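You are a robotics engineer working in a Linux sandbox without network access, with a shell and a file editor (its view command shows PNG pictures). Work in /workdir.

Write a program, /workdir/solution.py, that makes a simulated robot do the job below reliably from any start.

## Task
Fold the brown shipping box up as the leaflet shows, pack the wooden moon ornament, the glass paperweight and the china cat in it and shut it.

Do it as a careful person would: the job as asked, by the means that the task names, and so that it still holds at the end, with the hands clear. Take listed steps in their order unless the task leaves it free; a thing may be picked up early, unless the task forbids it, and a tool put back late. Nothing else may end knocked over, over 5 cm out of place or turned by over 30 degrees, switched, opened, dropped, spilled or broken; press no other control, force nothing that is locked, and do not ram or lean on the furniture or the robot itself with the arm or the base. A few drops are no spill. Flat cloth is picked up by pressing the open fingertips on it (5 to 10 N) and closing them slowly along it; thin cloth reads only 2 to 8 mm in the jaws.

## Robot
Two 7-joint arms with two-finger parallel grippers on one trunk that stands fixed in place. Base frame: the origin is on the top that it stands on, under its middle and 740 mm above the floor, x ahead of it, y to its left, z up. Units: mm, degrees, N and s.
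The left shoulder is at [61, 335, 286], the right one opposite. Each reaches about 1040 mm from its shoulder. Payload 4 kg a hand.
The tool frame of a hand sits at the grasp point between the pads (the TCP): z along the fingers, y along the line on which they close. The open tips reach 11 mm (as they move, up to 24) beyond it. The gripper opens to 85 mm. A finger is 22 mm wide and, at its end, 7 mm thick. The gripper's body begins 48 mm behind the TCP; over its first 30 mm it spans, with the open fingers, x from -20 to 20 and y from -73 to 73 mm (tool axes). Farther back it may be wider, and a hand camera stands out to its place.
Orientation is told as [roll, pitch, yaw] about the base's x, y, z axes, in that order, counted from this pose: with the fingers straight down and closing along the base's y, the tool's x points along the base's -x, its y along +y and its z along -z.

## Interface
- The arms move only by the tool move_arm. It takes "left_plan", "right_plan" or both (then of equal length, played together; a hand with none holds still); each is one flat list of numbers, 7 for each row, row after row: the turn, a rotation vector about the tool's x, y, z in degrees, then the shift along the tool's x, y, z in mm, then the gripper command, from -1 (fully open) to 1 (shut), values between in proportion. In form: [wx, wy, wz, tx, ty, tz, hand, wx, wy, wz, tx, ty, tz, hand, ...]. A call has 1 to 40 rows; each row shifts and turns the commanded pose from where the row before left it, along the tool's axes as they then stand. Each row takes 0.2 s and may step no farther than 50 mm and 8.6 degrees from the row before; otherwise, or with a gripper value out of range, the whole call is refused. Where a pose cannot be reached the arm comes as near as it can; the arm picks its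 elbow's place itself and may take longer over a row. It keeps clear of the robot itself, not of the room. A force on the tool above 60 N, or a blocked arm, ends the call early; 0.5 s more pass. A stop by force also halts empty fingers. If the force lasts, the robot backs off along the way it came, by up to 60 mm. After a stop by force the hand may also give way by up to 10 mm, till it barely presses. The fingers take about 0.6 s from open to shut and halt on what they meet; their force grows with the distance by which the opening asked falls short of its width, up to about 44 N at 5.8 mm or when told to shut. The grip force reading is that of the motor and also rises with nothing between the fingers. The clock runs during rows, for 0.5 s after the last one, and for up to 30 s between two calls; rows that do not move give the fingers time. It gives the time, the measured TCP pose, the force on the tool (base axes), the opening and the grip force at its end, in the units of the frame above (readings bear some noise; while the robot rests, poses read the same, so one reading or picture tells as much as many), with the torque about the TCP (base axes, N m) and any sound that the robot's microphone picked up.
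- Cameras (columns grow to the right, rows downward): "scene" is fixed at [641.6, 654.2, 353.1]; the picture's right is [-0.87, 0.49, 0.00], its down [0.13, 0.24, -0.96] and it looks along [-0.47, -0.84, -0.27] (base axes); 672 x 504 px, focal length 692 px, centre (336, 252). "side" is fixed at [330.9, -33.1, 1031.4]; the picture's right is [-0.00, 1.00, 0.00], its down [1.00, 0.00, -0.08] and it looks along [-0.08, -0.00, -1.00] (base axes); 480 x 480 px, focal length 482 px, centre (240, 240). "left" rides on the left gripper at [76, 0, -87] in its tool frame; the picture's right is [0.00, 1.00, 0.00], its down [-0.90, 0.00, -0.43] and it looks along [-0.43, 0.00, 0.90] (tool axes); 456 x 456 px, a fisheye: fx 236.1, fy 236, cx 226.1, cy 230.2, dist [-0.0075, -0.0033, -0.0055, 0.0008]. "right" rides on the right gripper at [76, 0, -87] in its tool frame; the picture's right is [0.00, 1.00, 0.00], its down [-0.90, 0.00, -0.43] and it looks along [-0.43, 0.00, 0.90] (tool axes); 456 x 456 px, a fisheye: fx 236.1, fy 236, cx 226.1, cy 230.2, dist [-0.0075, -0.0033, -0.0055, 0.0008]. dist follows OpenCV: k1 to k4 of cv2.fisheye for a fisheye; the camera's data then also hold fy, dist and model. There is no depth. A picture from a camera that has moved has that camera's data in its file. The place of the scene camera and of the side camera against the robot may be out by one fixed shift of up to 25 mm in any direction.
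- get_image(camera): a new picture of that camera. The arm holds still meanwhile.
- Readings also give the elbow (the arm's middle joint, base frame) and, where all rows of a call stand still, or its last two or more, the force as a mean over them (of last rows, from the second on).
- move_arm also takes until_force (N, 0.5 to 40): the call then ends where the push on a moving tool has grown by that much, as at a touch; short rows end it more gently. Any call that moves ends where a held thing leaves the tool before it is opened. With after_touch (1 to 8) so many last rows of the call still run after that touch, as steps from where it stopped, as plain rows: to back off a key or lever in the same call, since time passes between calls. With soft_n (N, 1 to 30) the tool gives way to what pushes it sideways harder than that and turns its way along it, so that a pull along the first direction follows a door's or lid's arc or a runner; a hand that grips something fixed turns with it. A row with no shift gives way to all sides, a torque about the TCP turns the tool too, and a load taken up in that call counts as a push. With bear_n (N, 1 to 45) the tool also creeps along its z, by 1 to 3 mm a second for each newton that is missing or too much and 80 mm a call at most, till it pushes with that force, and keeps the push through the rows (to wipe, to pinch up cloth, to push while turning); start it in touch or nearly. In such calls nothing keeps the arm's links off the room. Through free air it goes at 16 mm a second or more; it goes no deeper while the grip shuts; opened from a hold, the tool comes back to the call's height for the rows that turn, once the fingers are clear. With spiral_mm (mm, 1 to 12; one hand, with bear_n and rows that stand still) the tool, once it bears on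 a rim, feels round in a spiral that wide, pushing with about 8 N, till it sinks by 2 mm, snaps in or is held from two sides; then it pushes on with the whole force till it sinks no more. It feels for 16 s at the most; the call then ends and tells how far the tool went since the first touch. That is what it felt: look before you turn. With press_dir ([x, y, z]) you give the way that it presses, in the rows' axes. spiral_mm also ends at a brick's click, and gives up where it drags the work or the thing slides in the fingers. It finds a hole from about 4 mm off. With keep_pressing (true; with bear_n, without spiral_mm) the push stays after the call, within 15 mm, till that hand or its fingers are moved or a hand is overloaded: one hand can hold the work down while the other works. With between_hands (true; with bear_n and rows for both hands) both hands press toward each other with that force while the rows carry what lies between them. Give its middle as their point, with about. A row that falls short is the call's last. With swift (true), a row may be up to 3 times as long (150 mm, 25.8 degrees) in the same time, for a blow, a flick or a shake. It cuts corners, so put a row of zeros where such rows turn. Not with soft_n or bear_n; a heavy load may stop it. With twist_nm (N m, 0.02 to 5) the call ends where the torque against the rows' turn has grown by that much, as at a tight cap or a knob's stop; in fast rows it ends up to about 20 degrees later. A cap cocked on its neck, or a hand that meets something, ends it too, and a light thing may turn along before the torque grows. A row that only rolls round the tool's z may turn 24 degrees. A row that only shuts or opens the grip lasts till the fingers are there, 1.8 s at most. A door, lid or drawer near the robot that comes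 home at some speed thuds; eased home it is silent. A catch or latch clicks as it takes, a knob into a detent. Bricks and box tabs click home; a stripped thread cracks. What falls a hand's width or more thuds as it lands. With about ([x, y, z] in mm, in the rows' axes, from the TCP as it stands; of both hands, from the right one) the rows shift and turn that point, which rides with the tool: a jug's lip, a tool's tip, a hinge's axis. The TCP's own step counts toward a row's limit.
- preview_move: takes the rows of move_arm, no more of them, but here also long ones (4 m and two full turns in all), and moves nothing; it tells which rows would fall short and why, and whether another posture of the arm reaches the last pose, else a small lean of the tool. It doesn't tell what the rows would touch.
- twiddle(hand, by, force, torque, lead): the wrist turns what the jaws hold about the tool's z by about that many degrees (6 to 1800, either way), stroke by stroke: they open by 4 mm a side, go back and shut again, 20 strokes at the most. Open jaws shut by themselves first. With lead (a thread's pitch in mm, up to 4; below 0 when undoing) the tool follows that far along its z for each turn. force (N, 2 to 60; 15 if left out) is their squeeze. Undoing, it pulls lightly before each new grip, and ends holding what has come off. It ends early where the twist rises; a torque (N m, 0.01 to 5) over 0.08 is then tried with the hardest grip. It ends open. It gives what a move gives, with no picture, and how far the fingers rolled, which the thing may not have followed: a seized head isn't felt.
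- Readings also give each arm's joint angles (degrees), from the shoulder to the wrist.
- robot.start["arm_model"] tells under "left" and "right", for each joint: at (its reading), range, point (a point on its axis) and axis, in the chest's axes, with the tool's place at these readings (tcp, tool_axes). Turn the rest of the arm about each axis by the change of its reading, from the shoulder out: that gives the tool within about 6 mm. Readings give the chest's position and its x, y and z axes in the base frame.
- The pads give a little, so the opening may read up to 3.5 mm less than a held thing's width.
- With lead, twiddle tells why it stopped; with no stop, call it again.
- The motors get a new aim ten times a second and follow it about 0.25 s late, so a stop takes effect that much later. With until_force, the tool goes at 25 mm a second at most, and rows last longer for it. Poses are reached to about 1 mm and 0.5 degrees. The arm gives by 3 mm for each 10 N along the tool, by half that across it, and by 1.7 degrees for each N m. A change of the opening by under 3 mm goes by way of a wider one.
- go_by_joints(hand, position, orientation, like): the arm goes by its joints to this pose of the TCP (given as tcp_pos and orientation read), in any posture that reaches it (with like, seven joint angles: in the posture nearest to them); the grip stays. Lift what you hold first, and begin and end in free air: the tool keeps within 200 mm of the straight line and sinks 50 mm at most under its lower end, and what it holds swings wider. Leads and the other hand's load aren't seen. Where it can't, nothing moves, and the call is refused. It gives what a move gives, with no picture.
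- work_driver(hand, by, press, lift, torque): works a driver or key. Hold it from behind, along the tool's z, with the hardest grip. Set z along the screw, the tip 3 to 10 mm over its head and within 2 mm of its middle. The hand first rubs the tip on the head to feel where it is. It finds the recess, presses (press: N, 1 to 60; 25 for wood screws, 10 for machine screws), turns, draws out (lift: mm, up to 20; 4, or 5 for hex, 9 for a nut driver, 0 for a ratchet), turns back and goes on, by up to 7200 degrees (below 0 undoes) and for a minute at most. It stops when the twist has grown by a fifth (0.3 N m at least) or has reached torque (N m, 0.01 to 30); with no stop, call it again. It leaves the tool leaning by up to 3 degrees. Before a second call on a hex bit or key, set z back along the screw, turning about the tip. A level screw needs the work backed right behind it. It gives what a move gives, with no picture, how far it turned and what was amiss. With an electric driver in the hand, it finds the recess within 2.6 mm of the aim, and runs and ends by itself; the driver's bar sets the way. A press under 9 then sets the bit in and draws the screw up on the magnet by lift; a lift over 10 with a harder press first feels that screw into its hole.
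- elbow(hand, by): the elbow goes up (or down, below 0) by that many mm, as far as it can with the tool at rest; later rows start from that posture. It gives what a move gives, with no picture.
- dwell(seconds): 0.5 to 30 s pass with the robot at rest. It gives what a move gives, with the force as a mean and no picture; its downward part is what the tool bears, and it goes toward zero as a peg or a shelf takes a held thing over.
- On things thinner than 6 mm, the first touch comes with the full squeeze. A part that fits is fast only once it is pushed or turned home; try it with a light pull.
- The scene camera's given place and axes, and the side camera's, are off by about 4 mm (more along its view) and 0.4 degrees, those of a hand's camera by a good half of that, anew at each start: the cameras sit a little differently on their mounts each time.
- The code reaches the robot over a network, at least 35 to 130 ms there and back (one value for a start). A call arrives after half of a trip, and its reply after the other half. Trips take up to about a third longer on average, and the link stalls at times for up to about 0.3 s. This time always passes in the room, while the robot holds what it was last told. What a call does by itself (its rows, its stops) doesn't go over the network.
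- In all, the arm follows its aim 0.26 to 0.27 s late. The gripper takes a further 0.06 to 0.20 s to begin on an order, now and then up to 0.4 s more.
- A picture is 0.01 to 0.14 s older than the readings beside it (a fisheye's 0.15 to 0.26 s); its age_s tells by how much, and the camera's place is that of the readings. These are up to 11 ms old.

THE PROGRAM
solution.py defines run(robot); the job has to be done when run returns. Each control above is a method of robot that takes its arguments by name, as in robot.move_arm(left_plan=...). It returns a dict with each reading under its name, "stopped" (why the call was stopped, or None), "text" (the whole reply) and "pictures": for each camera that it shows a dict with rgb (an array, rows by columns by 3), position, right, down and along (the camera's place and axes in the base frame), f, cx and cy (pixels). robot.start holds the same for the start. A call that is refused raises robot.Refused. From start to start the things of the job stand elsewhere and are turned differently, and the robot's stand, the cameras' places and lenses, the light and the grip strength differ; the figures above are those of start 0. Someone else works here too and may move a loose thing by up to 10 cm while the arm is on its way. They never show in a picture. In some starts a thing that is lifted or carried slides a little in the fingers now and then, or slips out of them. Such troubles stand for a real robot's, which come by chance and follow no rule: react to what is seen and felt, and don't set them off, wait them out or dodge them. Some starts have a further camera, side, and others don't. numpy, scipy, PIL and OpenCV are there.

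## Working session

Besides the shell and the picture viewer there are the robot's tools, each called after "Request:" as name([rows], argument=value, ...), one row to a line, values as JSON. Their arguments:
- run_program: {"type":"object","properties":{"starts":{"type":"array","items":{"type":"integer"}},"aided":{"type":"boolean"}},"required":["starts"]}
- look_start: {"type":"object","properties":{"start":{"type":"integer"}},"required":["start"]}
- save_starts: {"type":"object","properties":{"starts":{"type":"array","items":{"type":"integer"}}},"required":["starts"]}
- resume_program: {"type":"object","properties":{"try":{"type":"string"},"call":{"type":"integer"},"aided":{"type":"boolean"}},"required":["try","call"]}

Start 0 reads:
time_s: 0.0
left_tcp_pos: [439.2, 136.4, 339.0]
left_orientation: [0.0, 0.0, 0.0]
left_contact_force: [-1.4, 0.4, 0.1]
left_ft_torque: [-0.02, 0.02, -0.01]
left_finger_gap: 85.3
left_gripper_force: 0.0
left_joint angles: [9.0, 17.6, -25.1, 81.3, 7.4, 82.7, 146.0]
left_elbow: [184.2, 315.5, 691.1]
right_tcp_pos: [419.3, -189.2, 329.1]
right_orientation: [0.1, -0.1, 0.0]
right_contact_force: [-0.5, -0.4, 0.4]
right_ft_torque: [0.0, -0.01, -0.01]
right_finger_gap: 85.3
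right_gripper_force: 0.0
right_joint angles: [-15.8, 16.0, -48.6, 89.4, 12.1, 80.0, 146.2]
right_elbow: [168.1, -366.5, 692.7]
chest position: [-0.1, 0.1, 285.8]
chest axes: [[1.0, -0.0002, 0.0], [0.0002, 1.0, 0.0], [0.0, 0.0, 1.0]]
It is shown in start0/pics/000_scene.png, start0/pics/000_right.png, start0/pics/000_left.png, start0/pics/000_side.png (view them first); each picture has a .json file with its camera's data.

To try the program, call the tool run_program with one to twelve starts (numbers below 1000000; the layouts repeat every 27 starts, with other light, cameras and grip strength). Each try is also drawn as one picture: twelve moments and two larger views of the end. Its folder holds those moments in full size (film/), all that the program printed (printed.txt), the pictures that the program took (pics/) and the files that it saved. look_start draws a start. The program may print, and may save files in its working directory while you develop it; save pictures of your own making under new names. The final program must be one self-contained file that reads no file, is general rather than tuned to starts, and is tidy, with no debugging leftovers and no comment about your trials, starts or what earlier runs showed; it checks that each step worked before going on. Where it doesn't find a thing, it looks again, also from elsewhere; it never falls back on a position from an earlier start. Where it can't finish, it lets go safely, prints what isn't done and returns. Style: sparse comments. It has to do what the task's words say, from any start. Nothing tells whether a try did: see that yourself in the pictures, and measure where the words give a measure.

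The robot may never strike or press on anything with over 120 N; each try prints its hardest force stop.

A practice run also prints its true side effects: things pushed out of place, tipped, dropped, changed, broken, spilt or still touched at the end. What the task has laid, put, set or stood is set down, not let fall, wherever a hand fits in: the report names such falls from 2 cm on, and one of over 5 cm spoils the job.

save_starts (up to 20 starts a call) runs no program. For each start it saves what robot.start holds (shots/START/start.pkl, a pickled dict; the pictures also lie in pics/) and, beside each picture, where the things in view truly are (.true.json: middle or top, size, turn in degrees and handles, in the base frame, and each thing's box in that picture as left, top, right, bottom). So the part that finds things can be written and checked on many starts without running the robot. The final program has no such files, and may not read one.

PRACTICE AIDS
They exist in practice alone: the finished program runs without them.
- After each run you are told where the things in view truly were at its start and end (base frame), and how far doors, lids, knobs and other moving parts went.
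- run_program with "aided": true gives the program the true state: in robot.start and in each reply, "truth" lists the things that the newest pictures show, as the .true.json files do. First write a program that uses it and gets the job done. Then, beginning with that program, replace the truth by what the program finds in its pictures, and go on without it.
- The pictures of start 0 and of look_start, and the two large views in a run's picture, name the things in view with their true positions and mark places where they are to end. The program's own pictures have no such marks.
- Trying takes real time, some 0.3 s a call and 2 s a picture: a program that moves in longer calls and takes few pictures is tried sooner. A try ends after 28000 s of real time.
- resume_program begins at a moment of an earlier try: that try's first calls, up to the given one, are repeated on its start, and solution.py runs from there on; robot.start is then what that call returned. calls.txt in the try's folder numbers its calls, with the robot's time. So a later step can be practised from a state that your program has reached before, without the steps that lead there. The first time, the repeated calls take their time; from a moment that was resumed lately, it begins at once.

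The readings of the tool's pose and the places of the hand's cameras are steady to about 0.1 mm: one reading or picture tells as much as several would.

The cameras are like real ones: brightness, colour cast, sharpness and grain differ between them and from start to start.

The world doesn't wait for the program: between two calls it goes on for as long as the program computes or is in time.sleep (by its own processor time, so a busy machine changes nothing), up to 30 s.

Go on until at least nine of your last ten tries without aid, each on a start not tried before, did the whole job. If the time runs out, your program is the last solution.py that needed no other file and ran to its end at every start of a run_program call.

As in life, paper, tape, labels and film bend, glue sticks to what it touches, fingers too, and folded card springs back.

```bash
cd /workdir; ls -laR . | head -100; nproc; free -g; python3 -V; pip list 2>/dev/null
```

```text
.:
total 16
drwxr-xr-x  4 agent agent 4096 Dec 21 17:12 .
drwxr-xr-x 22 root  root  4096 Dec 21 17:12 ..
drwxr-xr-x  2 agent agent 4096 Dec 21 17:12 pics
drwxr-xr-x  3 agent agent 4096 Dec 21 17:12 start0

./pics:
total 8
drwxr-xr-x 2 agent agent 4096 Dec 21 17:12 .
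drwxr-xr-x 4 agent agent 4096 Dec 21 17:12 ..

./start0:
total 12
drwxr-xr-x 3 agent agent 4096 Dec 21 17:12 .
drwxr-xr-x 4 agent agent 4096 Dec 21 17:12 ..
drwxr-xr-x 2 agent agent 4096 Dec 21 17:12 pics

./start0/pics:
total 1348
drwxr-xr-x 2 agent agent   4096 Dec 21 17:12 .
drwxr-xr-x 3 agent agent   4096 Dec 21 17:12 ..
-rw-r--r-- 1 agent agent    270 Jan  1  1970 000_left.json
-rw-r--r-- 1 agent agent 277896 Jan  1  1970 000_left.png
-rw-r--r-- 1 agent agent    271 Jan  1  1970 000_right.json
-rw-r--r-- 1 agent agent 258550 Jan  1  1970 000_right.png
-rw-r--r-- 1 agent agent    195 Jan  1  1970 000_scene.json
-rw-r--r-- 1 agent agent 446234 Jan  1  1970 000_scene.png
-rw-r--r-- 1 agent agent    193 Jan  1  1970 000_side.json
-rw-r--r-- 1 agent agent 365155 Jan  1  1970 000_side.png
2
               total        used        free      shared  buff/cache   available
Mem:               3           0           3           0           0           3
Swap:              0           0           0
Python 3.13.15
```

View /workdir/start0/pics/000_scene.png

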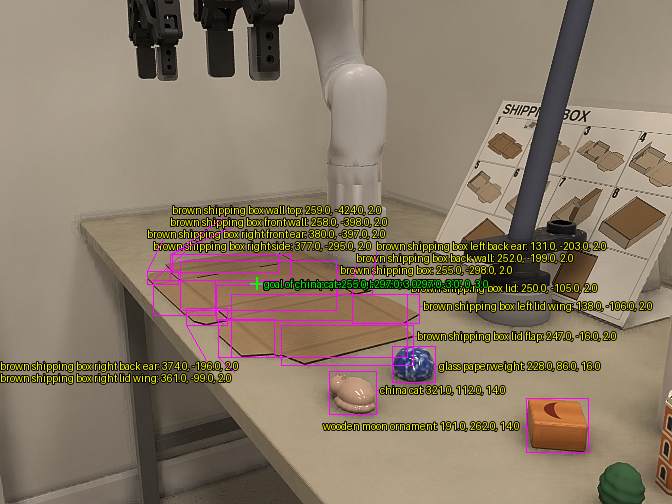

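View /workdir/start0/pics/000_side.png

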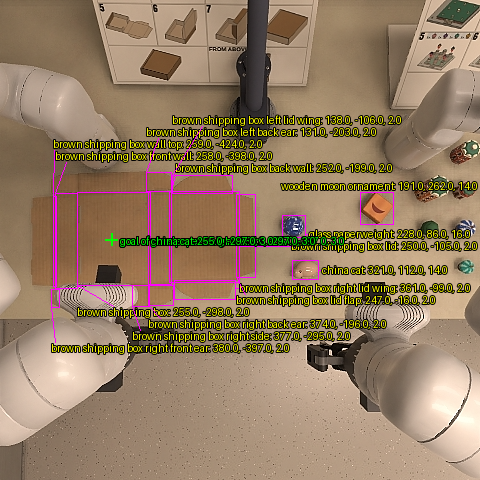

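View /workdir/start0/pics/000_left.png

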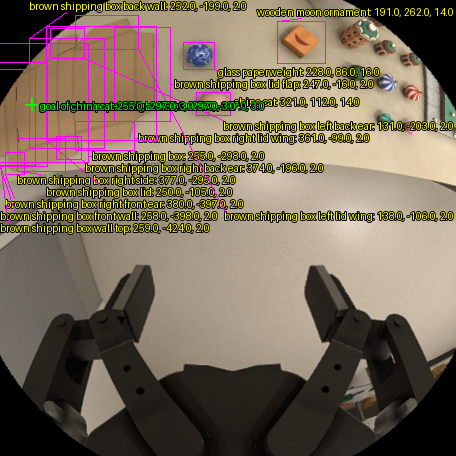

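View /workdir/start0/pics/000_right.png

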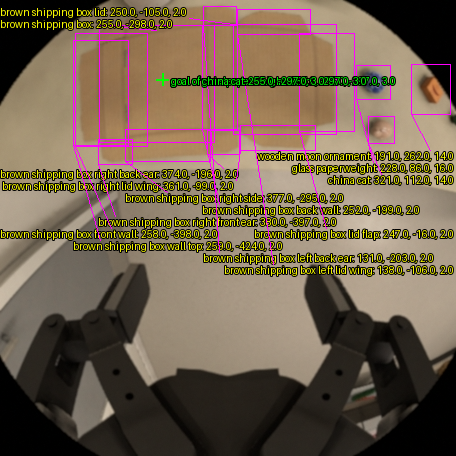

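Request:
save_starts(starts=[0,1,2,3,4,5,6,7,8,9,10,11,12,13,14,15,16,17,18,19])

```text
shots/0: start.pkl, pics/000_scene.true.json, pics/000_right.true.json, pics/000_left.true.json, pics/000_side.true.json
shots/1: start.pkl, pics/000_scene.true.json, pics/000_right.true.json, pics/000_left.true.json, pics/000_side.true.json
shots/2: start.pkl, pics/000_scene.true.json, pics/000_right.true.json, pics/000_left.true.json, pics/000_side.true.json
shots/3: start.pkl, pics/000_scene.true.json, pics/000_right.true.json, pics/000_left.true.json, pics/000_side.true.json
shots/4: start.pkl, pics/000_scene.true.json, pics/000_right.true.json, pics/000_left.true.json, pics/000_side.true.json
shots/5: start.pkl, pics/000_scene.true.json, pics/000_right.true.json, pics/000_left.true.json, pics/000_side.true.json
shots/6: start.pkl, pics/000_scene.true.json, pics/000_right.true.json, pics/000_left.true.json, pics/000_side.true.json
shots/7: start.pkl, pics/000_scene.true.json, pics/000_right.true.json, pics/000_left.true.json, pics/000_side.true.json
shots/8: start.pkl, pics/000_scene.true.json, pics/000_right.true.json, pics/000_left.true.json, pics/000_side.true.json
shots/9: start.pkl, pics/000_scene.true.json, pics/000_right.true.json, pics/000_left.true.json, pics/000_side.true.json
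shots/10: start.pkl, pics/000_scene.true.json, pics/000_right.true.json, pics/000_left.true.json, pics/000_side.true.json
shots/11: start.pkl, pics/000_scene.true.json, pics/000_right.true.json, pics/000_left.true.json, pics/000_side.true.json
shots/12: start.pkl, pics/000_scene.true.json, pics/000_right.true.json, pics/000_left.true.json, pics/000_side.true.json
shots/13: start.pkl, pics/000_scene.true.json, pics/000_right.true.json, pics/000_left.true.json, pics/000_side.true.json
shots/14: start.pkl, pics/000_scene.true.json, pics/000_right.true.json, pics/000_left.true.json, pics/000_side.true.json
shots/15: start.pkl, pics/000_scene.true.json, pics/000_right.true.json, pics/000_left.true.json, pics/000_side.true.json
shots/16: start.pkl, pics/000_scene.true.json, pics/000_right.true.json, pics/000_left.true.json, pics/000_side.true.json
shots/17: start.pkl, pics/000_scene.true.json, pics/000_right.true.json, pics/000_left.true.json, pics/000_side.true.json
shots/18: start.pkl, pics/000_scene.true.json, pics/000_right.true.json, pics/000_left.true.json, pics/000_side.true.json
shots/19: start.pkl, pics/000_scene.true.json, pics/000_right.true.json, pics/000_left.true.json, pics/000_side.true.json
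```

```bash
cd /workdir; cat start0/pics/*.json; ls -R shots | head -40; python3 -c "
import numpy, scipy, cv2, PIL; print(numpy.__version__, scipy.__version__, cv2.__version__, PIL.__version__)"; python3 -c "import mujoco" ; python3 -c "import matplotlib"; python3 -c "import sklearn"; which gcc
```

```text
{"position": [362.8, 136.0, 426.1], "right": [0.0009, 1.0, -0.0003], "down": [0.9023, -0.0006, 0.431], "along": [0.431, -0.0006, -0.9023], "f": 236.1, "cx": 226.1, "cy": 230.2, "fy": 236.0, "dist": [-0.0075, -0.0033, -0.0055, 0.0008], "model": "fisheye", "age_s": 0.168}{"position": [343.6, -189.9, 415.9], "right": [0.0011, 1.0, 0.0009], "down": [0.9022, -0.0014, 0.4313], "along": [0.4313, 0.0003, -0.9022], "f": 236.1, "cx": 226.1, "cy": 230.2, "fy": 236.0, "dist": [-0.0075, -0.0033, -0.0055, 0.0008], "model": "fisheye", "age_s": 0.219}{"position": [641.6, 654.2, 353.1], "right": [-0.8721, 0.4893, 0.0], "down": [0.1342, 0.2392, -0.9617], "along": [-0.4705, -0.8387, -0.2743], "f": 692.4, "cx": 336.0, "cy": 252.0, "age_s": 0.044}{"position": [330.9, -33.1, 1031.4], "right": [-0.0009, 1.0, 0.0], "down": [0.9966, 0.0009, -0.0823], "along": [-0.0823, -0.0001, -0.9966], "f": 482.4, "cx": 240.0, "cy": 240.0, "age_s": 0.037}shots:
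0
1
10
11
12
13
14
15
16
17
18
19
2
3
4
5
6
7
8
9

shots/0:
pics
start.pkl

shots/0/pics:
000_left.json
000_left.png
000_left.true.json
000_right.json
000_right.png
000_right.true.json
000_scene.json
000_scene.png
000_scene.true.json
000_side.json
000_side.png
000_side.true.json

2.3.5 1.16.1 4.12.0 12.3.0Traceback (most recent call last):
  File "<string>", line 1, in <module>
    import matplotlib
ModuleNotFoundError: No module named 'matplotlib'
Traceback (most recent call last):
  File "<string>", line 1, in <module>
    import sklearn
ModuleNotFoundError: No module named 'sklearn'
which: no gcc in (/usr/local/sbin:/usr/local/bin:/usr/sbin:/usr/bin:/sbin:/bin)
```

```bash
cd /workdir; python3 -c "import mujoco; print(mujoco.__version__)"; cat shots/0/pics/000_side.true.json; echo; python3 -c "
import pickle
d=pickle.load(open('shots/0/start.pkl','rb'))
for k,v in d.items():
    if k!='pictures': print(k, v)
    else: print({c:list(p.keys()) for c,p in v.items()})
"
```

```text
3.10.0
{"time_s": 0.0, "things": [{"name": "brown shipping box", "centre": [255.0, -298.0, 2.0], "size": [198.0, 153.0, 3.0], "yaw": 2.0, "tilt": 0, "foot_top_z": [0.0, 3.0], "box": [77, 192, 150, 285]}, {"name": "wooden moon ornament", "centre": [191.0, 262.0, 14.0], "size": [48.0, 48.0, 28.0], "yaw": -39.0, "tilt": 0, "foot_top_z": [0.0, 28.0], "box": [360, 192, 393, 224]}, {"name": "brown shipping box inside", "top": [255.0, -297.0, 3.0], "size": [171.0, 116.0], "yaw": 2.0}, {"name": "glass paperweight", "centre": [228.0, 86.0, 16.0], "size": [48.0, 48.0, 31.0], "yaw": -36.0, "tilt": 0, "foot_top_z": [0.0, 31.0], "box": [282, 215, 305, 237]}, {"name": "china cat", "centre": [321.0, 112.0, 14.0], "size": [55.0, 40.0, 27.0], "yaw": 91.0, "tilt": 0, "foot_top_z": [0.0, 28.0], "box": [292, 260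, 318, 279]}, {"name": "brown shipping box right back ear", "centre": [374.0, -196.0, 2.0], "handles": [[369.0, -177.0, 2.0]], "moves": "turns", "axis": [1.0, 0.03, 0.0], "pivot": [375.0, -222.0, 2.0], "now": 0.0, "shut_open": [90.0, 0.0], "box": [148, 285, 173, 305]}, {"name": "brown shipping box right lid wing", "centre": [361.0, -99.0, 2.0], "handles": [[373.0, -89.0, 2.0]], "moves": "turns", "axis": [0.03, -1.0, 0.0], "pivot": [344.0, -102.0, 2.0], "now": 0.0, "shut_open": [90.0, 0.0], "box": [174, 280, 235, 299]}, {"name": "brown shipping box right side", "centre": [377.0, -295.0, 2.0], "moves": "turns", "axis": [0.03, -1.0, 0.0], "pivot": [354.0, -296.0, 2.0], "now": 0.0, "shut_open": [90.0, 0.0], "box": [132, 285, 149, 306]}, {"name": "brown shipping box back wall", "centre": [252.0, -199.0, 2.0], "moves": "turns", "axis": [1.0, 0.03, 0.0], "pivot": [253.0, -222.0, 2.0], "now": -0.0, "shut_open": [90.0, 0.0], "box": [148, 191, 171, 284]}, {"name": "brown shipping box lid", "centre": [250.0, -105.0, 2.0], "moves": "turns", "axis": [1.0, 0.03, 0.0], "pivot": [252.0, -177.0, 2.0], "now": 0.0, "shut_open": [90.0, 0.0], "box": [169, 191, 239, 282]}, {"name": "brown shipping box right front ear", "centre": [380.0, -397.0, 2.0], "handles": [[376.0, -419.0, 2.0]], "moves": "turns", "axis": [-1.0, -0.03, 0.0], "pivot": [380.0, -368.0, 2.0], "now": -0.0, "shut_open": [90.0, 0.0], "box": [51, 289, 59, 307]}, {"name": "brown shipping box lid flap", "centre": [247.0, -16.0, 2.0], "handles": [[247.0, -5.0, 2.0]], "moves": "turns", "axis": [1.0, 0.03, 0.0], "pivot": [248.0, -34.0, 2.0], "now": 0.0, "shut_open": [90.0, 0.0], "box": [236, 194, 255, 277]}, {"name": "brown shipping box front wall", "centre": [258.0, -398.0, 2.0], "moves": "turns", "axis": [-1.0, -0.03, 0.0], "pivot":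 [258.0, -375.0, 2.0], "now": -0.0, "shut_open": [90.0, 0.0], "box": [55, 193, 77, 288]}, {"name": "brown shipping box wall top", "centre": [259.0, -424.0, 2.0], "moves": "turns", "axis": [-1.0, -0.03, 0.0], "pivot": [259.0, -420.0, 2.0], "now": -0.0, "shut_open": [90.0, 0.0], "box": [53, 196, 56, 286]}, {"name": "brown shipping box left back ear", "centre": [131.0, -203.0, 2.0], "handles": [[140.0, -184.0, 2.0]], "moves": "turns", "axis": [1.0, 0.03, 0.0], "pivot": [131.0, -229.0, 2.0], "now": 0.0, "shut_open": [90.0, 0.0], "box": [146, 172, 171, 191]}, {"name": "brown shipping box left lid wing", "centre": [138.0, -106.0, 2.0], "handles": [[126.0, -96.0, 2.0]], "moves": "turns", "axis": [-0.03, 1.0, 0.0], "pivot": [155.0, -108.0, 2.0], "now": 0.0, "shut_open": [90.0, 0.0], "box": [172, 175, 232, 193]}]}
stopped None
text time_s: 0.0
left_tcp_pos: [439.2, 136.4, 339.0]
left_orientation: [0.0, 0.0, 0.0]
left_contact_force: [-1.4, 0.4, 0.1]
left_ft_torque: [-0.02, 0.02, -0.01]
left_finger_gap: 85.3
left_gripper_force: 0.0
left_joint angles: [9.0, 17.6, -25.1, 81.3, 7.4, 82.7, 146.0]
left_elbow: [184.2, 315.5, 691.1]
right_tcp_pos: [419.3, -189.2, 329.1]
right_orientation: [0.1, -0.1, 0.0]
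right_contact_force: [-0.5, -0.4, 0.4]
right_ft_torque: [0.0, -0.01, -0.01]
right_finger_gap: 85.3
right_gripper_force: 0.0
right_joint angles: [-15.8, 16.0, -48.6, 89.4, 12.1, 80.0, 146.2]
right_elbow: [168.1, -366.5, 692.7]
chest position: [-0.1, 0.1, 285.8]
chest axes: [[1.0, -0.0002, 0.0], [0.0002, 1.0, 0.0], [0.0, 0.0, 1.0]]
time_s 0.0
left_tcp_pos [439.2, 136.4, 339.0]
left_orientation [0.0, 0.0, 0.0]
left_contact_force [-1.4, 0.4, 0.1]
left_ft_torque [-0.02, 0.02, -0.01]
left_finger_gap 85.3
left_gripper_force 0.0
left_joint angles [9.0, 17.6, -25.1, 81.3, 7.4, 82.7, 146.0]
left_elbow [184.2, 315.5, 691.1]
right_tcp_pos [419.3, -189.2, 329.1]
right_orientation [0.1, -0.1, 0.0]
right_contact_force [-0.5, -0.4, 0.4]
right_ft_torque [0.0, -0.01, -0.01]
right_finger_gap 85.3
right_gripper_force 0.0
right_joint angles [-15.8, 16.0, -48.6, 89.4, 12.1, 80.0, 146.2]
right_elbow [168.1, -366.5, 692.7]
chest position [-0.1, 0.1, 285.8]
chest axes [[1.0, -0.0002, 0.0], [0.0002, 1.0, 0.0], [0.0, 0.0, 1.0]]
{'scene': ['position', 'right', 'down', 'along', 'f', 'cx', 'cy', 'age_s', 'rgb'], 'right': ['position', 'right', 'down', 'along', 'f', 'cx', 'cy', 'fy', 'dist', 'model', 'age_s', 'rgb'], 'left': ['position', 'right', 'down', 'along', 'f', 'cx', 'cy', 'fy', 'dist', 'model', 'age_s', 'rgb'], 'side': ['position', 'right', 'down', 'along', 'f', 'cx', 'cy', 'age_s', 'rgb']}
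arm_model {'left': {'at': [8.98, 17.63, -25.12, 81.31, 7.45, 82.69, 146.0], 'range': [[-175.0, 175.0], [-126.0, 126.0], [-175.0, 175.0], [2.0, 145.0], [-175.0, 175.0], [-117.0, 117.0], [-175.0, 175.0]], 'point': [[60.0, 330.0, -128.3], [60.8, 335.3, 0.0], [124.8, 331.7, 200.5], [184.3, 316.4, 401.9], [352.2, 195.5, 376.2], [439.2, 136.6, 362.7], [439.1, 136.4, 195.3]], 'axis': [[0.0, 0.0, -1.0], [0.156, 0.9878, 0.0], [0.2992, -0.0473, 0.953], [0.5409, 0.8312, -0.1286], [0.8222, -0.5548, -0.1271], [0.5593, 0.829, 0.0], [0.0001, -0.0001, -1.0]], 'slides': [False, False, False, False, False, False, False], 'tcp': [439.1, 136.4, 53.2], 'tool_axes': [[-1.0, 0.0002, -0.0001], [0.0002, 1.0, -0.0001], [0.0001, -0.0001, -1.0]]}, 'right': {'at': [-15.77, 15.99, -48.59, 89.44, 12.1, 79.98, 146.16], 'range': [[-175.0, 175.0], [-126.0, 126.0], [-175.0, 175.0], [2.0, 145.0], [-175.0, 175.0], [-117.0, 117.0], [-175.0, 175.0]], 'point': [[60.0, -330.0, -128.3], [58.5, -335.2, 0.0], [112.6, -357.1, 202.3], [165.1, -367.5, 405.8], [332.4, -247.9, 371.1], [419.0, -189.7, 352.8], [419.0, -189.4, 185.4]], 'axis': [[0.0, 0.0, 1.0], [0.2717, 0.9624, 0.0], [-0.2652, 0.0749, -0.9613], [-0.5141, 0.8324, 0.2067], [-0.8183, -0.5483, 0.1728], [-0.5566, 0.8308, 0.0003], [-0.0009, -0.001, 1.0]], 'slides': [False, False, False, False, False, False, False], 'tcp': [419.2, -189.3, 43.3], 'tool_axes': [[-1.0, 0.0004, -0.0009], [0.0004, 1.0, 0.001], [0.0009, 0.001, -1.0]]}}
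```

View /workdir/shots/0/pics/000_scene.png

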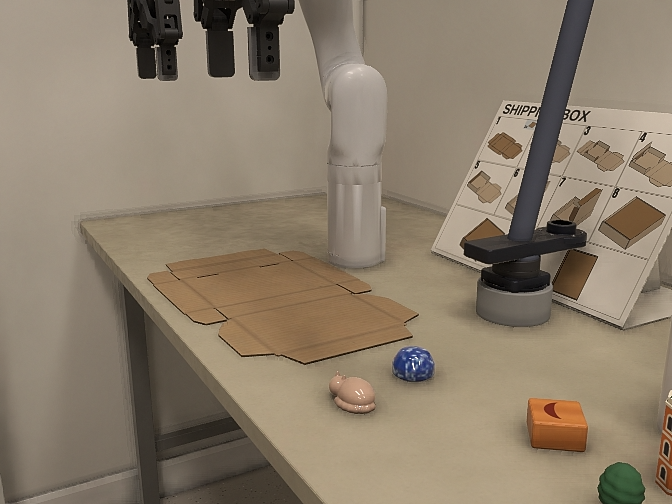

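View /workdir/shots/0/pics/000_side.png

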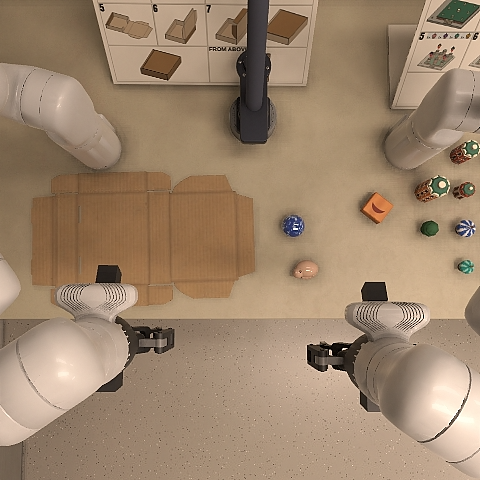

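```bash
cd /workdir; cat > mont.py <<'E'
import sys, cv2, numpy as np
def mont(files, out, cols=4, w=480, labels=None):
    ims=[]
    for i,f in enumerate(files):
        im=cv2.imread(f) if isinstance(f,str) else f
        if im is None: im=np.zeros((100,100,3),np.uint8)
        h=int(im.shape[0]*w/im.shape[1]); im=cv2.resize(im,(w,h),interpolation=cv2.INTER_AREA if w<im.shape[1] else cv2.INTER_CUBIC)
        if labels: cv2.putText(im,str(labels[i]),(4,16),0,0.55,(0,255,255),2)
        ims.append(im)
    H=max(i.shape[0] for i in ims)
    ims=[np.pad(i,((0,H-i.shape[0]),(0,0),(0,0))) for i in ims]
    while len(ims)%cols: ims.append(np.zeros_like(ims[0]))
    cv2.imwrite(out,np.vstack([np.hstack(ims[i:i+cols]) for i in range(0,len(ims),cols)]))
if __name__=='__main__':
    import os
    mont(sys.argv[4:],sys.argv[1],int(sys.argv[2]),int(sys.argv[3]),[os.path.basename(f)[:-4] for f in sys.argv[4:]])
E
python3 -c "
from mont import *
mont([f'shots/{i}/pics/000_scene.png' for i in range(20)],'m1.png',4,480,list(range(20)))
mont([f'shots/{i}/pics/000_side.png' for i in range(20)],'m2.png',5,384,list(range(20)))
"
python3 - <<'E'
import json,glob,pickle
for i in range(20):
    T={}
    for f in glob.glob(f'/workdir/shots/{i}/pics/*.true.json'):
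        for t in json.load(open(f))['things']: T[t['name']]=t
    d=pickle.load(open(f'/workdir/shots/{i}/start.pkl','rb'))
    print(i, d['left_tcp_pos'], d['right_tcp_pos'], d['chest position'], d['pictures']['scene']['position'], list(d['pictures']))
    for n,t in T.items():
        if 'size' in t: print('    ',n,t.get('centre',t.get('top')),t['size'],t['yaw'])
E
```

```text
0 [439.2, 136.4, 339.0] [419.3, -189.2, 329.1] [-0.1, 0.1, 285.8] [641.6 654.2 353.1] ['scene', 'right', 'left', 'side']
     brown shipping box [255.0, -298.0, 2.0] [198.0, 153.0, 3.0] 2.0
     wooden moon ornament [191.0, 262.0, 14.0] [48.0, 48.0, 28.0] -39.0
     brown shipping box inside [255.0, -297.0, 3.0] [171.0, 116.0] 2.0
     glass paperweight [228.0, 86.0, 16.0] [48.0, 48.0, 31.0] -36.0
     china cat [321.0, 112.0, 14.0] [55.0, 40.0, 27.0] 91.0
1 [482.7, 362.0, 235.9] [373.7, -43.1, 316.0] [0.0, 0.1, 285.8] [ 882.3 1050.3  422.5] ['scene', 'right', 'left', 'side']
     brown shipping box [178.0, -163.0, 2.0] [198.0, 153.0, 3.0] 7.0
     wooden moon ornament [281.0, 380.0, 14.0] [48.0, 48.0, 28.0] 143.0
     brown shipping box inside [178.0, -161.0, 3.0] [171.0, 116.0] 7.0
     glass paperweight [90.0, 206.0, 16.0] [48.0, 48.0, 31.0] 151.0
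     china cat [184.0, 238.0, 14.0] [55.0, 40.0, 27.0] -65.0
     small dome [265.0, 595.0, 26.0] [29.0, 29.0, 52.0] 90.0
     model tree [185.0, 520.0, 22.0] [32.0, 32.0, 44.0] 90.0
     large dome [185.0, 595.0, 30.0] [36.0, 36.0, 60.0] 90.0
2 [484.4, 499.6, 301.3] [371.8, 57.6, 334.4] [-0.1, 0.0, 285.8] [1266.7 1439.   409.3] ['scene', 'right', 'left', 'side']
     brown shipping box [85.0, 160.0, 2.0] [198.0, 153.0, 3.0] -9.0
     wooden moon ornament [144.0, 540.0, 14.0] [48.0, 48.0, 28.0] 73.0
     brown shipping box inside [85.0, 161.0, 3.0] [171.0, 116.0] -9.0
     glass paperweight [3.0, 535.0, 16.0] [48.0, 48.0, 31.0] -38.0
     china cat [76.0, 652.0, 14.0] [55.0, 40.0, 27.0] -77.0
3 [371.7, 58.4, 252.1] [462.5, -436.9, 311.0] [0.0, -0.1, 285.9] [ 514.8 -836.6  550.8] ['scene', 'right', 'left', 'side']
     brown shipping box [109.0, 180.0, 2.0] [198.0, 153.0, 3.0] -179.0
     wooden moon ornament [28.0, -228.0, 14.0] [48.0, 48.0, 28.0] -98.0
     brown shipping box inside [109.0, 178.0, 3.0] [171.0, 116.0] -179.0
     glass paperweight [127.0, -206.0, 16.0] [48.0, 48.0, 31.0] -61.0
     china cat [162.0, -316.0, 14.0] [55.0, 40.0, 27.0] 48.0
     leaflet [474.0, -660.0, 133.0] [420.0, 193.0, 265.0] -90.0
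     tall tower [275.0, -595.0, 39.0] [37.0, 37.0, 77.0] -90.0
     wide tower [195.0, -520.0, 47.0] [44.0, 44.0, 93.0] -90.0
4 [411.0, 567.9, 341.2] [374.9, 30.6, 314.0] [0.1, -0.0, 285.9] [1120.6  850.4  579.6] ['scene', 'right', 'left', 'side']
     brown shipping box [154.0, 132.0, 2.0] [198.0, 153.0, 3.0] -10.0
     wooden moon ornament [91.0, 579.0, 14.0] [48.0, 48.0, 28.0] 130.0
     brown shipping box inside [155.0, 133.0, 3.0] [171.0, 116.0] -10.0
     glass paperweight [19.0, 476.0, 16.0] [48.0, 48.0, 31.0] 49.0
     china cat [206.0, 512.0, 14.0] [55.0, 40.0, 27.0] -51.0
5 [538.7, -72.3, 284.9] [439.1, -611.1, 247.8] [-0.0, 0.0, 285.8] [ -907.6 -1563.7   428. ] ['scene', 'right', 'left', 'side']
     brown shipping box [116.0, -145.0, 2.0] [198.0, 153.0, 3.0] -179.0
     wooden moon ornament [244.0, -515.0, 14.0] [48.0, 48.0, 28.0] -164.0
     brown shipping box inside [116.0, -147.0, 3.0] [171.0, 116.0] -179.0
     glass paperweight [32.0, -686.0, 16.0] [48.0, 48.0, 31.0] -61.0
     china cat [43.0, -596.0, 14.0] [55.0, 40.0, 27.0] -55.0
     leaflet [474.0, -960.0, 133.0] [420.0, 193.0, 265.0] -90.0
     wide tower [195.0, -820.0, 47.0] [44.0, 44.0, 93.0] -90.0
     tall tower [275.0, -895.0, 39.0] [37.0, 37.0, 77.0] -90.0
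     short tower [195.0, -895.0, 28.0] [31.0, 31.0, 55.0] -90.0
     model tree [115.0, -820.0, 22.0] [32.0, 32.0, 44.0] -90.0
6 [484.4, 351.3, 234.4] [521.3, -153.4, 241.8] [-0.2, -0.1, 285.7] [-544.6 -884.4  609. ] ['scene', 'right', 'left', 'side']
     brown shipping box [250.0, 250.0, 2.0] [198.0, 153.0, 3.0] -177.0
     wooden moon ornament [255.0, -220.0, 14.0] [48.0, 48.0, 28.0] -137.0
     brown shipping box inside [251.0, 248.0, 3.0] [171.0, 116.0] -177.0
     glass paperweight [101.0, -130.0, 16.0] [48.0, 48.0, 31.0] -104.0
     china cat [-6.0, -211.0, 14.0] [55.0, 40.0, 27.0] 166.0
     leaflet [503.0, 151.0, 133.0] [420.0, 193.0, 265.0] -94.0
7 [536.5, -86.6, 268.7] [207.0, -781.5, 236.6] [-0.1, 0.1, 285.8] [  367.  -1238.6   421.8] ['scene', 'right', 'left', 'side']
     brown shipping box [95.0, -178.0, 2.0] [198.0, 153.0, 3.0] -172.0
     wooden moon ornament [90.0, -566.0, 14.0] [48.0, 48.0, 28.0] 3.0
     brown shipping box inside [95.0, -179.0, 3.0] [171.0, 116.0] -172.0
     glass paperweight [257.0, -647.0, 16.0] [48.0, 48.0, 31.0] -28.0
     china cat [47.0, -660.0, 14.0] [55.0, 40.0, 27.0] -49.0
     wide tower [195.0, -820.0, 47.0] [44.0, 44.0, 93.0] -90.0
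     model tree [115.0, -820.0, 22.0] [32.0, 32.0, 44.0] -90.0
     tall tower [275.0, -895.0, 39.0] [37.0, 37.0, 77.0] -90.0
     short tower [195.0, -895.0, 28.0] [31.0, 31.0, 55.0] -90.0
     leaflet [474.0, -960.0, 133.0] [420.0, 193.0, 265.0] -90.0
     large dome [115.0, -970.0, 30.0] [36.0, 36.0, 60.0] -90.0
     small dome [35.0, -970.0, 26.0] [29.0, 29.0, 52.0] -90.0
8 [478.5, 257.4, 336.6] [499.2, -215.5, 245.9] [-0.0, 0.1, 285.8] [-436.  -571.8  383.1] ['scene', 'right', 'left', 'side']
     brown shipping box [30.0, 165.0, 2.0] [198.0, 153.0, 3.0] 175.0
     wooden moon ornament [168.0, -156.0, 14.0] [48.0, 48.0, 28.0] -3.0
     brown shipping box inside [29.0, 163.0, 3.0] [171.0, 116.0] 175.0
     glass paperweight [27.0, -187.0, 16.0] [48.0, 48.0, 31.0] 34.0
     china cat [242.0, -130.0, 14.0] [55.0, 40.0, 27.0] -100.0
     leaflet [424.0, -610.0, 133.0] [420.0, 193.0, 265.0] -90.0
9 [64.7, 801.2, 272.5] [374.2, 39.2, 247.8] [-0.0, 0.1, 285.7] [ 705.3 1099.5  341.1] ['scene', 'right', 'left', 'side']
     brown shipping box [189.0, 147.0, 2.0] [198.0, 153.0, 3.0] -19.0
     wooden moon ornament [40.0, 613.0, 14.0] [48.0, 48.0, 28.0] 53.0
     brown shipping box inside [189.0, 148.0, 3.0] [171.0, 116.0] -19.0
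     glass paperweight [227.0, 727.0, 16.0] [48.0, 48.0, 31.0] -92.0
     china cat [152.0, 585.0, 14.0] [55.0, 40.0, 27.0] -78.0
     wide tower [105.0, 820.0, 47.0] [44.0, 44.0, 93.0] 90.0
     tall tower [25.0, 895.0, 39.0] [37.0, 37.0, 77.0] 90.0
     short tower [105.0, 895.0, 28.0] [31.0, 31.0, 55.0] 90.0
     model tree [185.0, 820.0, 22.0] [32.0, 32.0, 44.0] 90.0
     large dome [185.0, 970.0, 30.0] [36.0, 36.0, 60.0] 90.0
10 [543.4, -6.8, 328.9] [64.5, -800.6, 283.0] [0.0, 0.2, 285.9] [-522.   253.7  548.8] ['scene', 'right', 'left', 'side']
     brown shipping box [60.0, -170.0, 2.0] [198.0, 153.0, 3.0] -166.0
     wooden moon ornament [203.0, -507.0, 14.0] [48.0, 48.0, 28.0] 47.0
     brown shipping box inside [60.0, -171.0, 3.0] [171.0, 116.0] -166.0
     glass paperweight [90.0, -595.0, 16.0] [48.0, 48.0, 31.0] 66.0
     china cat [-13.0, -582.0, 14.0] [55.0, 40.0, 27.0] 134.0
     wide tower [145.0, -770.0, 47.0] [44.0, 44.0, 93.0] -90.0
     model tree [65.0, -770.0, 22.0] [32.0, 32.0, 44.0] -90.0
     large dome [65.0, -920.0, 30.0] [36.0, 36.0, 60.0] -90.0
     short tower [145.0, -845.0, 28.0] [31.0, 31.0, 55.0] -90.0
     small dome [-15.0, -920.0, 26.0] [29.0, 29.0, 52.0] -90.0
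     tall tower [225.0, -845.0, 39.0] [37.0, 37.0, 77.0] -90.0
     leaflet [424.0, -910.0, 133.0] [420.0, 193.0, 265.0] -90.0
11 [64.6, 801.3, 280.3] [370.6, 65.5, 338.0] [0.2, -0.0, 286.0] [ 885.6 1344.2  442.6] ['scene', 'right', 'left', 'side']
     brown shipping box [145.0, 152.0, 2.0] [198.0, 153.0, 3.0] 9.0
     wooden moon ornament [3.0, 560.0, 14.0] [48.0, 48.0, 28.0] 106.0
     brown shipping box inside [144.0, 154.0, 3.0] [171.0, 116.0] 9.0
     glass paperweight [175.0, 494.0, 16.0] [48.0, 48.0, 31.0] -104.0
     china cat [152.0, 636.0, 14.0] [55.0, 40.0, 27.0] 42.0
     wide tower [5.0, 820.0, 47.0] [44.0, 44.0, 93.0] 90.0
     model tree [85.0, 820.0, 22.0] [32.0, 32.0, 44.0] 90.0
     large dome [85.0, 970.0, 30.0] [36.0, 36.0, 60.0] 90.0
     short tower [5.0, 895.0, 28.0] [31.0, 31.0, 55.0] 90.0
     small dome [165.0, 970.0, 26.0] [29.0, 29.0, 52.0] 90.0
     tall tower [-75.0, 895.0, 39.0] [37.0, 37.0, 77.0] 90.0
12 [543.2, -9.1, 306.5] [64.6, -801.2, 276.3] [0.1, 0.1, 285.8] [-1054.3 -2078.8   939.3] ['scene', 'right', 'left', 'side']
     brown shipping box [106.0, -154.0, 2.0] [198.0, 153.0, 3.0] 179.0
     wooden moon ornament [295.0, -585.0, 14.0] [48.0, 48.0, 28.0] 103.0
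     brown shipping box inside [106.0, -156.0, 3.0] [171.0, 116.0] 179.0
     glass paperweight [135.0, -581.0, 16.0] [48.0, 48.0, 31.0] -175.0
     china cat [49.0, -558.0, 14.0] [55.0, 40.0, 27.0] -64.0
     wide tower [145.0, -820.0, 47.0] [44.0, 44.0, 93.0] -90.0
     model tree [65.0, -820.0, 22.0] [32.0, 32.0, 44.0] -90.0
     large dome [65.0, -970.0, 30.0] [36.0, 36.0, 60.0] -90.0
     short tower [145.0, -895.0, 28.0] [31.0, 31.0, 55.0] -90.0
     small dome [-15.0, -970.0, 26.0] [29.0, 29.0, 52.0] -90.0
     tall tower [225.0, -895.0, 39.0] [37.0, 37.0, 77.0] -90.0
     leaflet [424.0, -960.0, 133.0] [420.0, 193.0, 265.0] -90.0
13 [507.6, 367.9, 238.3] [372.4, -53.3, 308.6] [-0.1, -0.0, 285.9] [ 274.8 1220.3  418.3] ['scene', 'right', 'left', 'side']
     brown shipping box [225.0, -194.0, 2.0] [198.0, 153.0, 3.0] -10.0
     wooden moon ornament [220.0, 197.0, 14.0] [48.0, 48.0, 28.0] -29.0
     brown shipping box inside [225.0, -193.0, 3.0] [171.0, 116.0] -10.0
     glass paperweight [215.0, 316.0, 16.0] [48.0, 48.0, 31.0] 15.0
     china cat [309.0, 184.0, 14.0] [55.0, 40.0, 27.0] 172.0
     small dome [265.0, 570.0, 26.0] [29.0, 29.0, 52.0] 90.0
     model tree [185.0, 420.0, 22.0] [32.0, 32.0, 44.0] 90.0
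14 [482.9, 249.0, 241.2] [498.6, -216.5, 241.1] [-0.1, -0.1, 285.8] [741.1 720.4 315.6] ['scene', 'right', 'left', 'side']
     brown shipping box [300.0, -214.0, 2.0] [198.0, 153.0, 3.0] -3.0
     wooden moon ornament [219.0, 183.0, 14.0] [48.0, 48.0, 28.0] 17.0
     brown shipping box inside [300.0, -212.0, 3.0] [171.0, 116.0] -3.0
     glass paperweight [37.0, 155.0, 16.0] [48.0, 48.0, 31.0] -104.0
     china cat [266.0, 364.0, 14.0] [55.0, 40.0, 27.0] 180.0
     model tree [235.0, 470.0, 22.0] [32.0, 32.0, 44.0] 90.0
15 [536.9, -83.4, 299.4] [438.6, -638.4, 294.6] [-0.2, 0.1, 285.8] [  396.5 -1410.4   615.2] ['scene', 'right', 'left', 'side']
     brown shipping box [164.0, 118.0, 2.0] [198.0, 153.0, 3.0] 173.0
     wooden moon ornament [-3.0, -199.0, 14.0] [48.0, 48.0, 28.0] -25.0
     brown shipping box inside [164.0, 116.0, 3.0] [171.0, 116.0] 173.0
     glass paperweight [205.0, -239.0, 16.0] [48.0, 48.0, 31.0] 160.0
     china cat [153.0, -369.0, 14.0] [55.0, 40.0, 27.0] 79.0
     leaflet [497.0, 61.0, 133.0] [420.0, 193.0, 265.0] -98.0
     tall tower [275.0, -595.0, 39.0] [37.0, 37.0, 77.0] -90.0
     short tower [195.0, -595.0, 28.0] [31.0, 31.0, 55.0] -90.0
     wide tower [195.0, -520.0, 47.0] [44.0, 44.0, 93.0] -90.0
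     large dome [115.0, -595.0, 30.0] [36.0, 36.0, 60.0] -90.0
     model tree [115.0, -520.0, 22.0] [32.0, 32.0, 44.0] -90.0
16 [452.8, 80.5, 310.2] [476.7, -260.6, 257.9] [0.0, -0.1, 285.6] [ 265.3 -802.4  322.6] ['scene', 'right', 'left', 'side']
     brown shipping box [197.0, 133.0, 2.0] [198.0, 153.0, 3.0] 154.0
     wooden moon ornament [302.0, -107.0, 14.0] [48.0, 48.0, 28.0] -56.0
     brown shipping box inside [196.0, 132.0, 3.0] [171.0, 116.0] 154.0
     glass paperweight [150.0, -320.0, 16.0] [48.0, 48.0, 31.0] -74.0
     china cat [188.0, -211.0, 14.0] [55.0, 40.0, 27.0] -128.0
     leaflet [474.0, -660.0, 133.0] [420.0, 193.0, 265.0] -90.0
     wide tower [195.0, -520.0, 47.0] [44.0, 44.0, 93.0] -90.0
17 [423.4, 532.0, 337.7] [376.2, 1.2, 304.4] [0.1, 0.0, 285.8] [-97.9  40.4 781.8] ['scene', 'right', 'left', 'side']
     brown shipping box [184.0, 147.0, 2.0] [198.0, 153.0, 3.0] -10.0
     wooden moon ornament [158.0, 597.0, 14.0] [48.0, 48.0, 28.0] -8.0
     brown shipping box inside [184.0, 149.0, 3.0] [171.0, 116.0] -10.0
     glass paperweight [352.0, 532.0, 16.0] [48.0, 48.0, 31.0] -74.0
     china cat [261.0, 494.0, 14.0] [55.0, 40.0, 27.0] 14.0
     model tree [235.0, 770.0, 22.0] [32.0, 32.0, 44.0] 90.0
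18 [543.2, -2.3, 302.5] [61.8, -675.9, 311.4] [0.1, 0.0, 285.7] [   22.9 -1181.8   532.8] ['scene', 'right', 'left', 'side']
     brown shipping box [62.0, -164.0, 2.0] [198.0, 153.0, 3.0] 167.0
     wooden moon ornament [134.0, -651.0, 14.0] [48.0, 48.0, 28.0] 138.0
     brown shipping box inside [62.0, -166.0, 3.0] [171.0, 116.0] 167.0
     glass paperweight [126.0, -532.0, 16.0] [48.0, 48.0, 31.0] 1.0
     china cat [44.0, -567.0, 14.0] [55.0, 40.0, 27.0] -66.0
     leaflet [467.0, -196.0, 133.0] [420.0, 193.0, 265.0] -97.0
     model tree [115.0, -820.0, 22.0] [32.0, 32.0, 44.0] -90.0
     wide tower [195.0, -820.0, 47.0] [44.0, 44.0, 93.0] -90.0
     small dome [35.0, -970.0, 26.0] [29.0, 29.0, 52.0] -90.0
     large dome [115.0, -970.0, 30.0] [36.0, 36.0, 60.0] -90.0
     short tower [195.0, -895.0, 28.0] [31.0, 31.0, 55.0] -90.0
     tall tower [275.0, -895.0, 39.0] [37.0, 37.0, 77.0] -90.0
19 [372.8, -50.1, 324.1] [446.0, -519.3, 288.0] [-0.1, -0.1, 285.8] [ -572.7 -1628.7   807.4] ['scene', 'right', 'left', 'side']
     brown shipping box [107.0, -170.0, 2.0] [198.0, 153.0, 3.0] 167.0
     wooden moon ornament [119.0, -602.0, 14.0] [48.0, 48.0, 28.0] 57.0
     brown shipping box inside [107.0, -172.0, 3.0] [171.0, 116.0] 167.0
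     glass paperweight [27.0, -689.0, 16.0] [48.0, 48.0, 31.0] -34.0
     china cat [231.0, -552.0, 14.0] [55.0, 40.0, 27.0] -31.0
     leaflet [403.0, -212.0, 133.0] [420.0, 193.0, 265.0] -93.0
```

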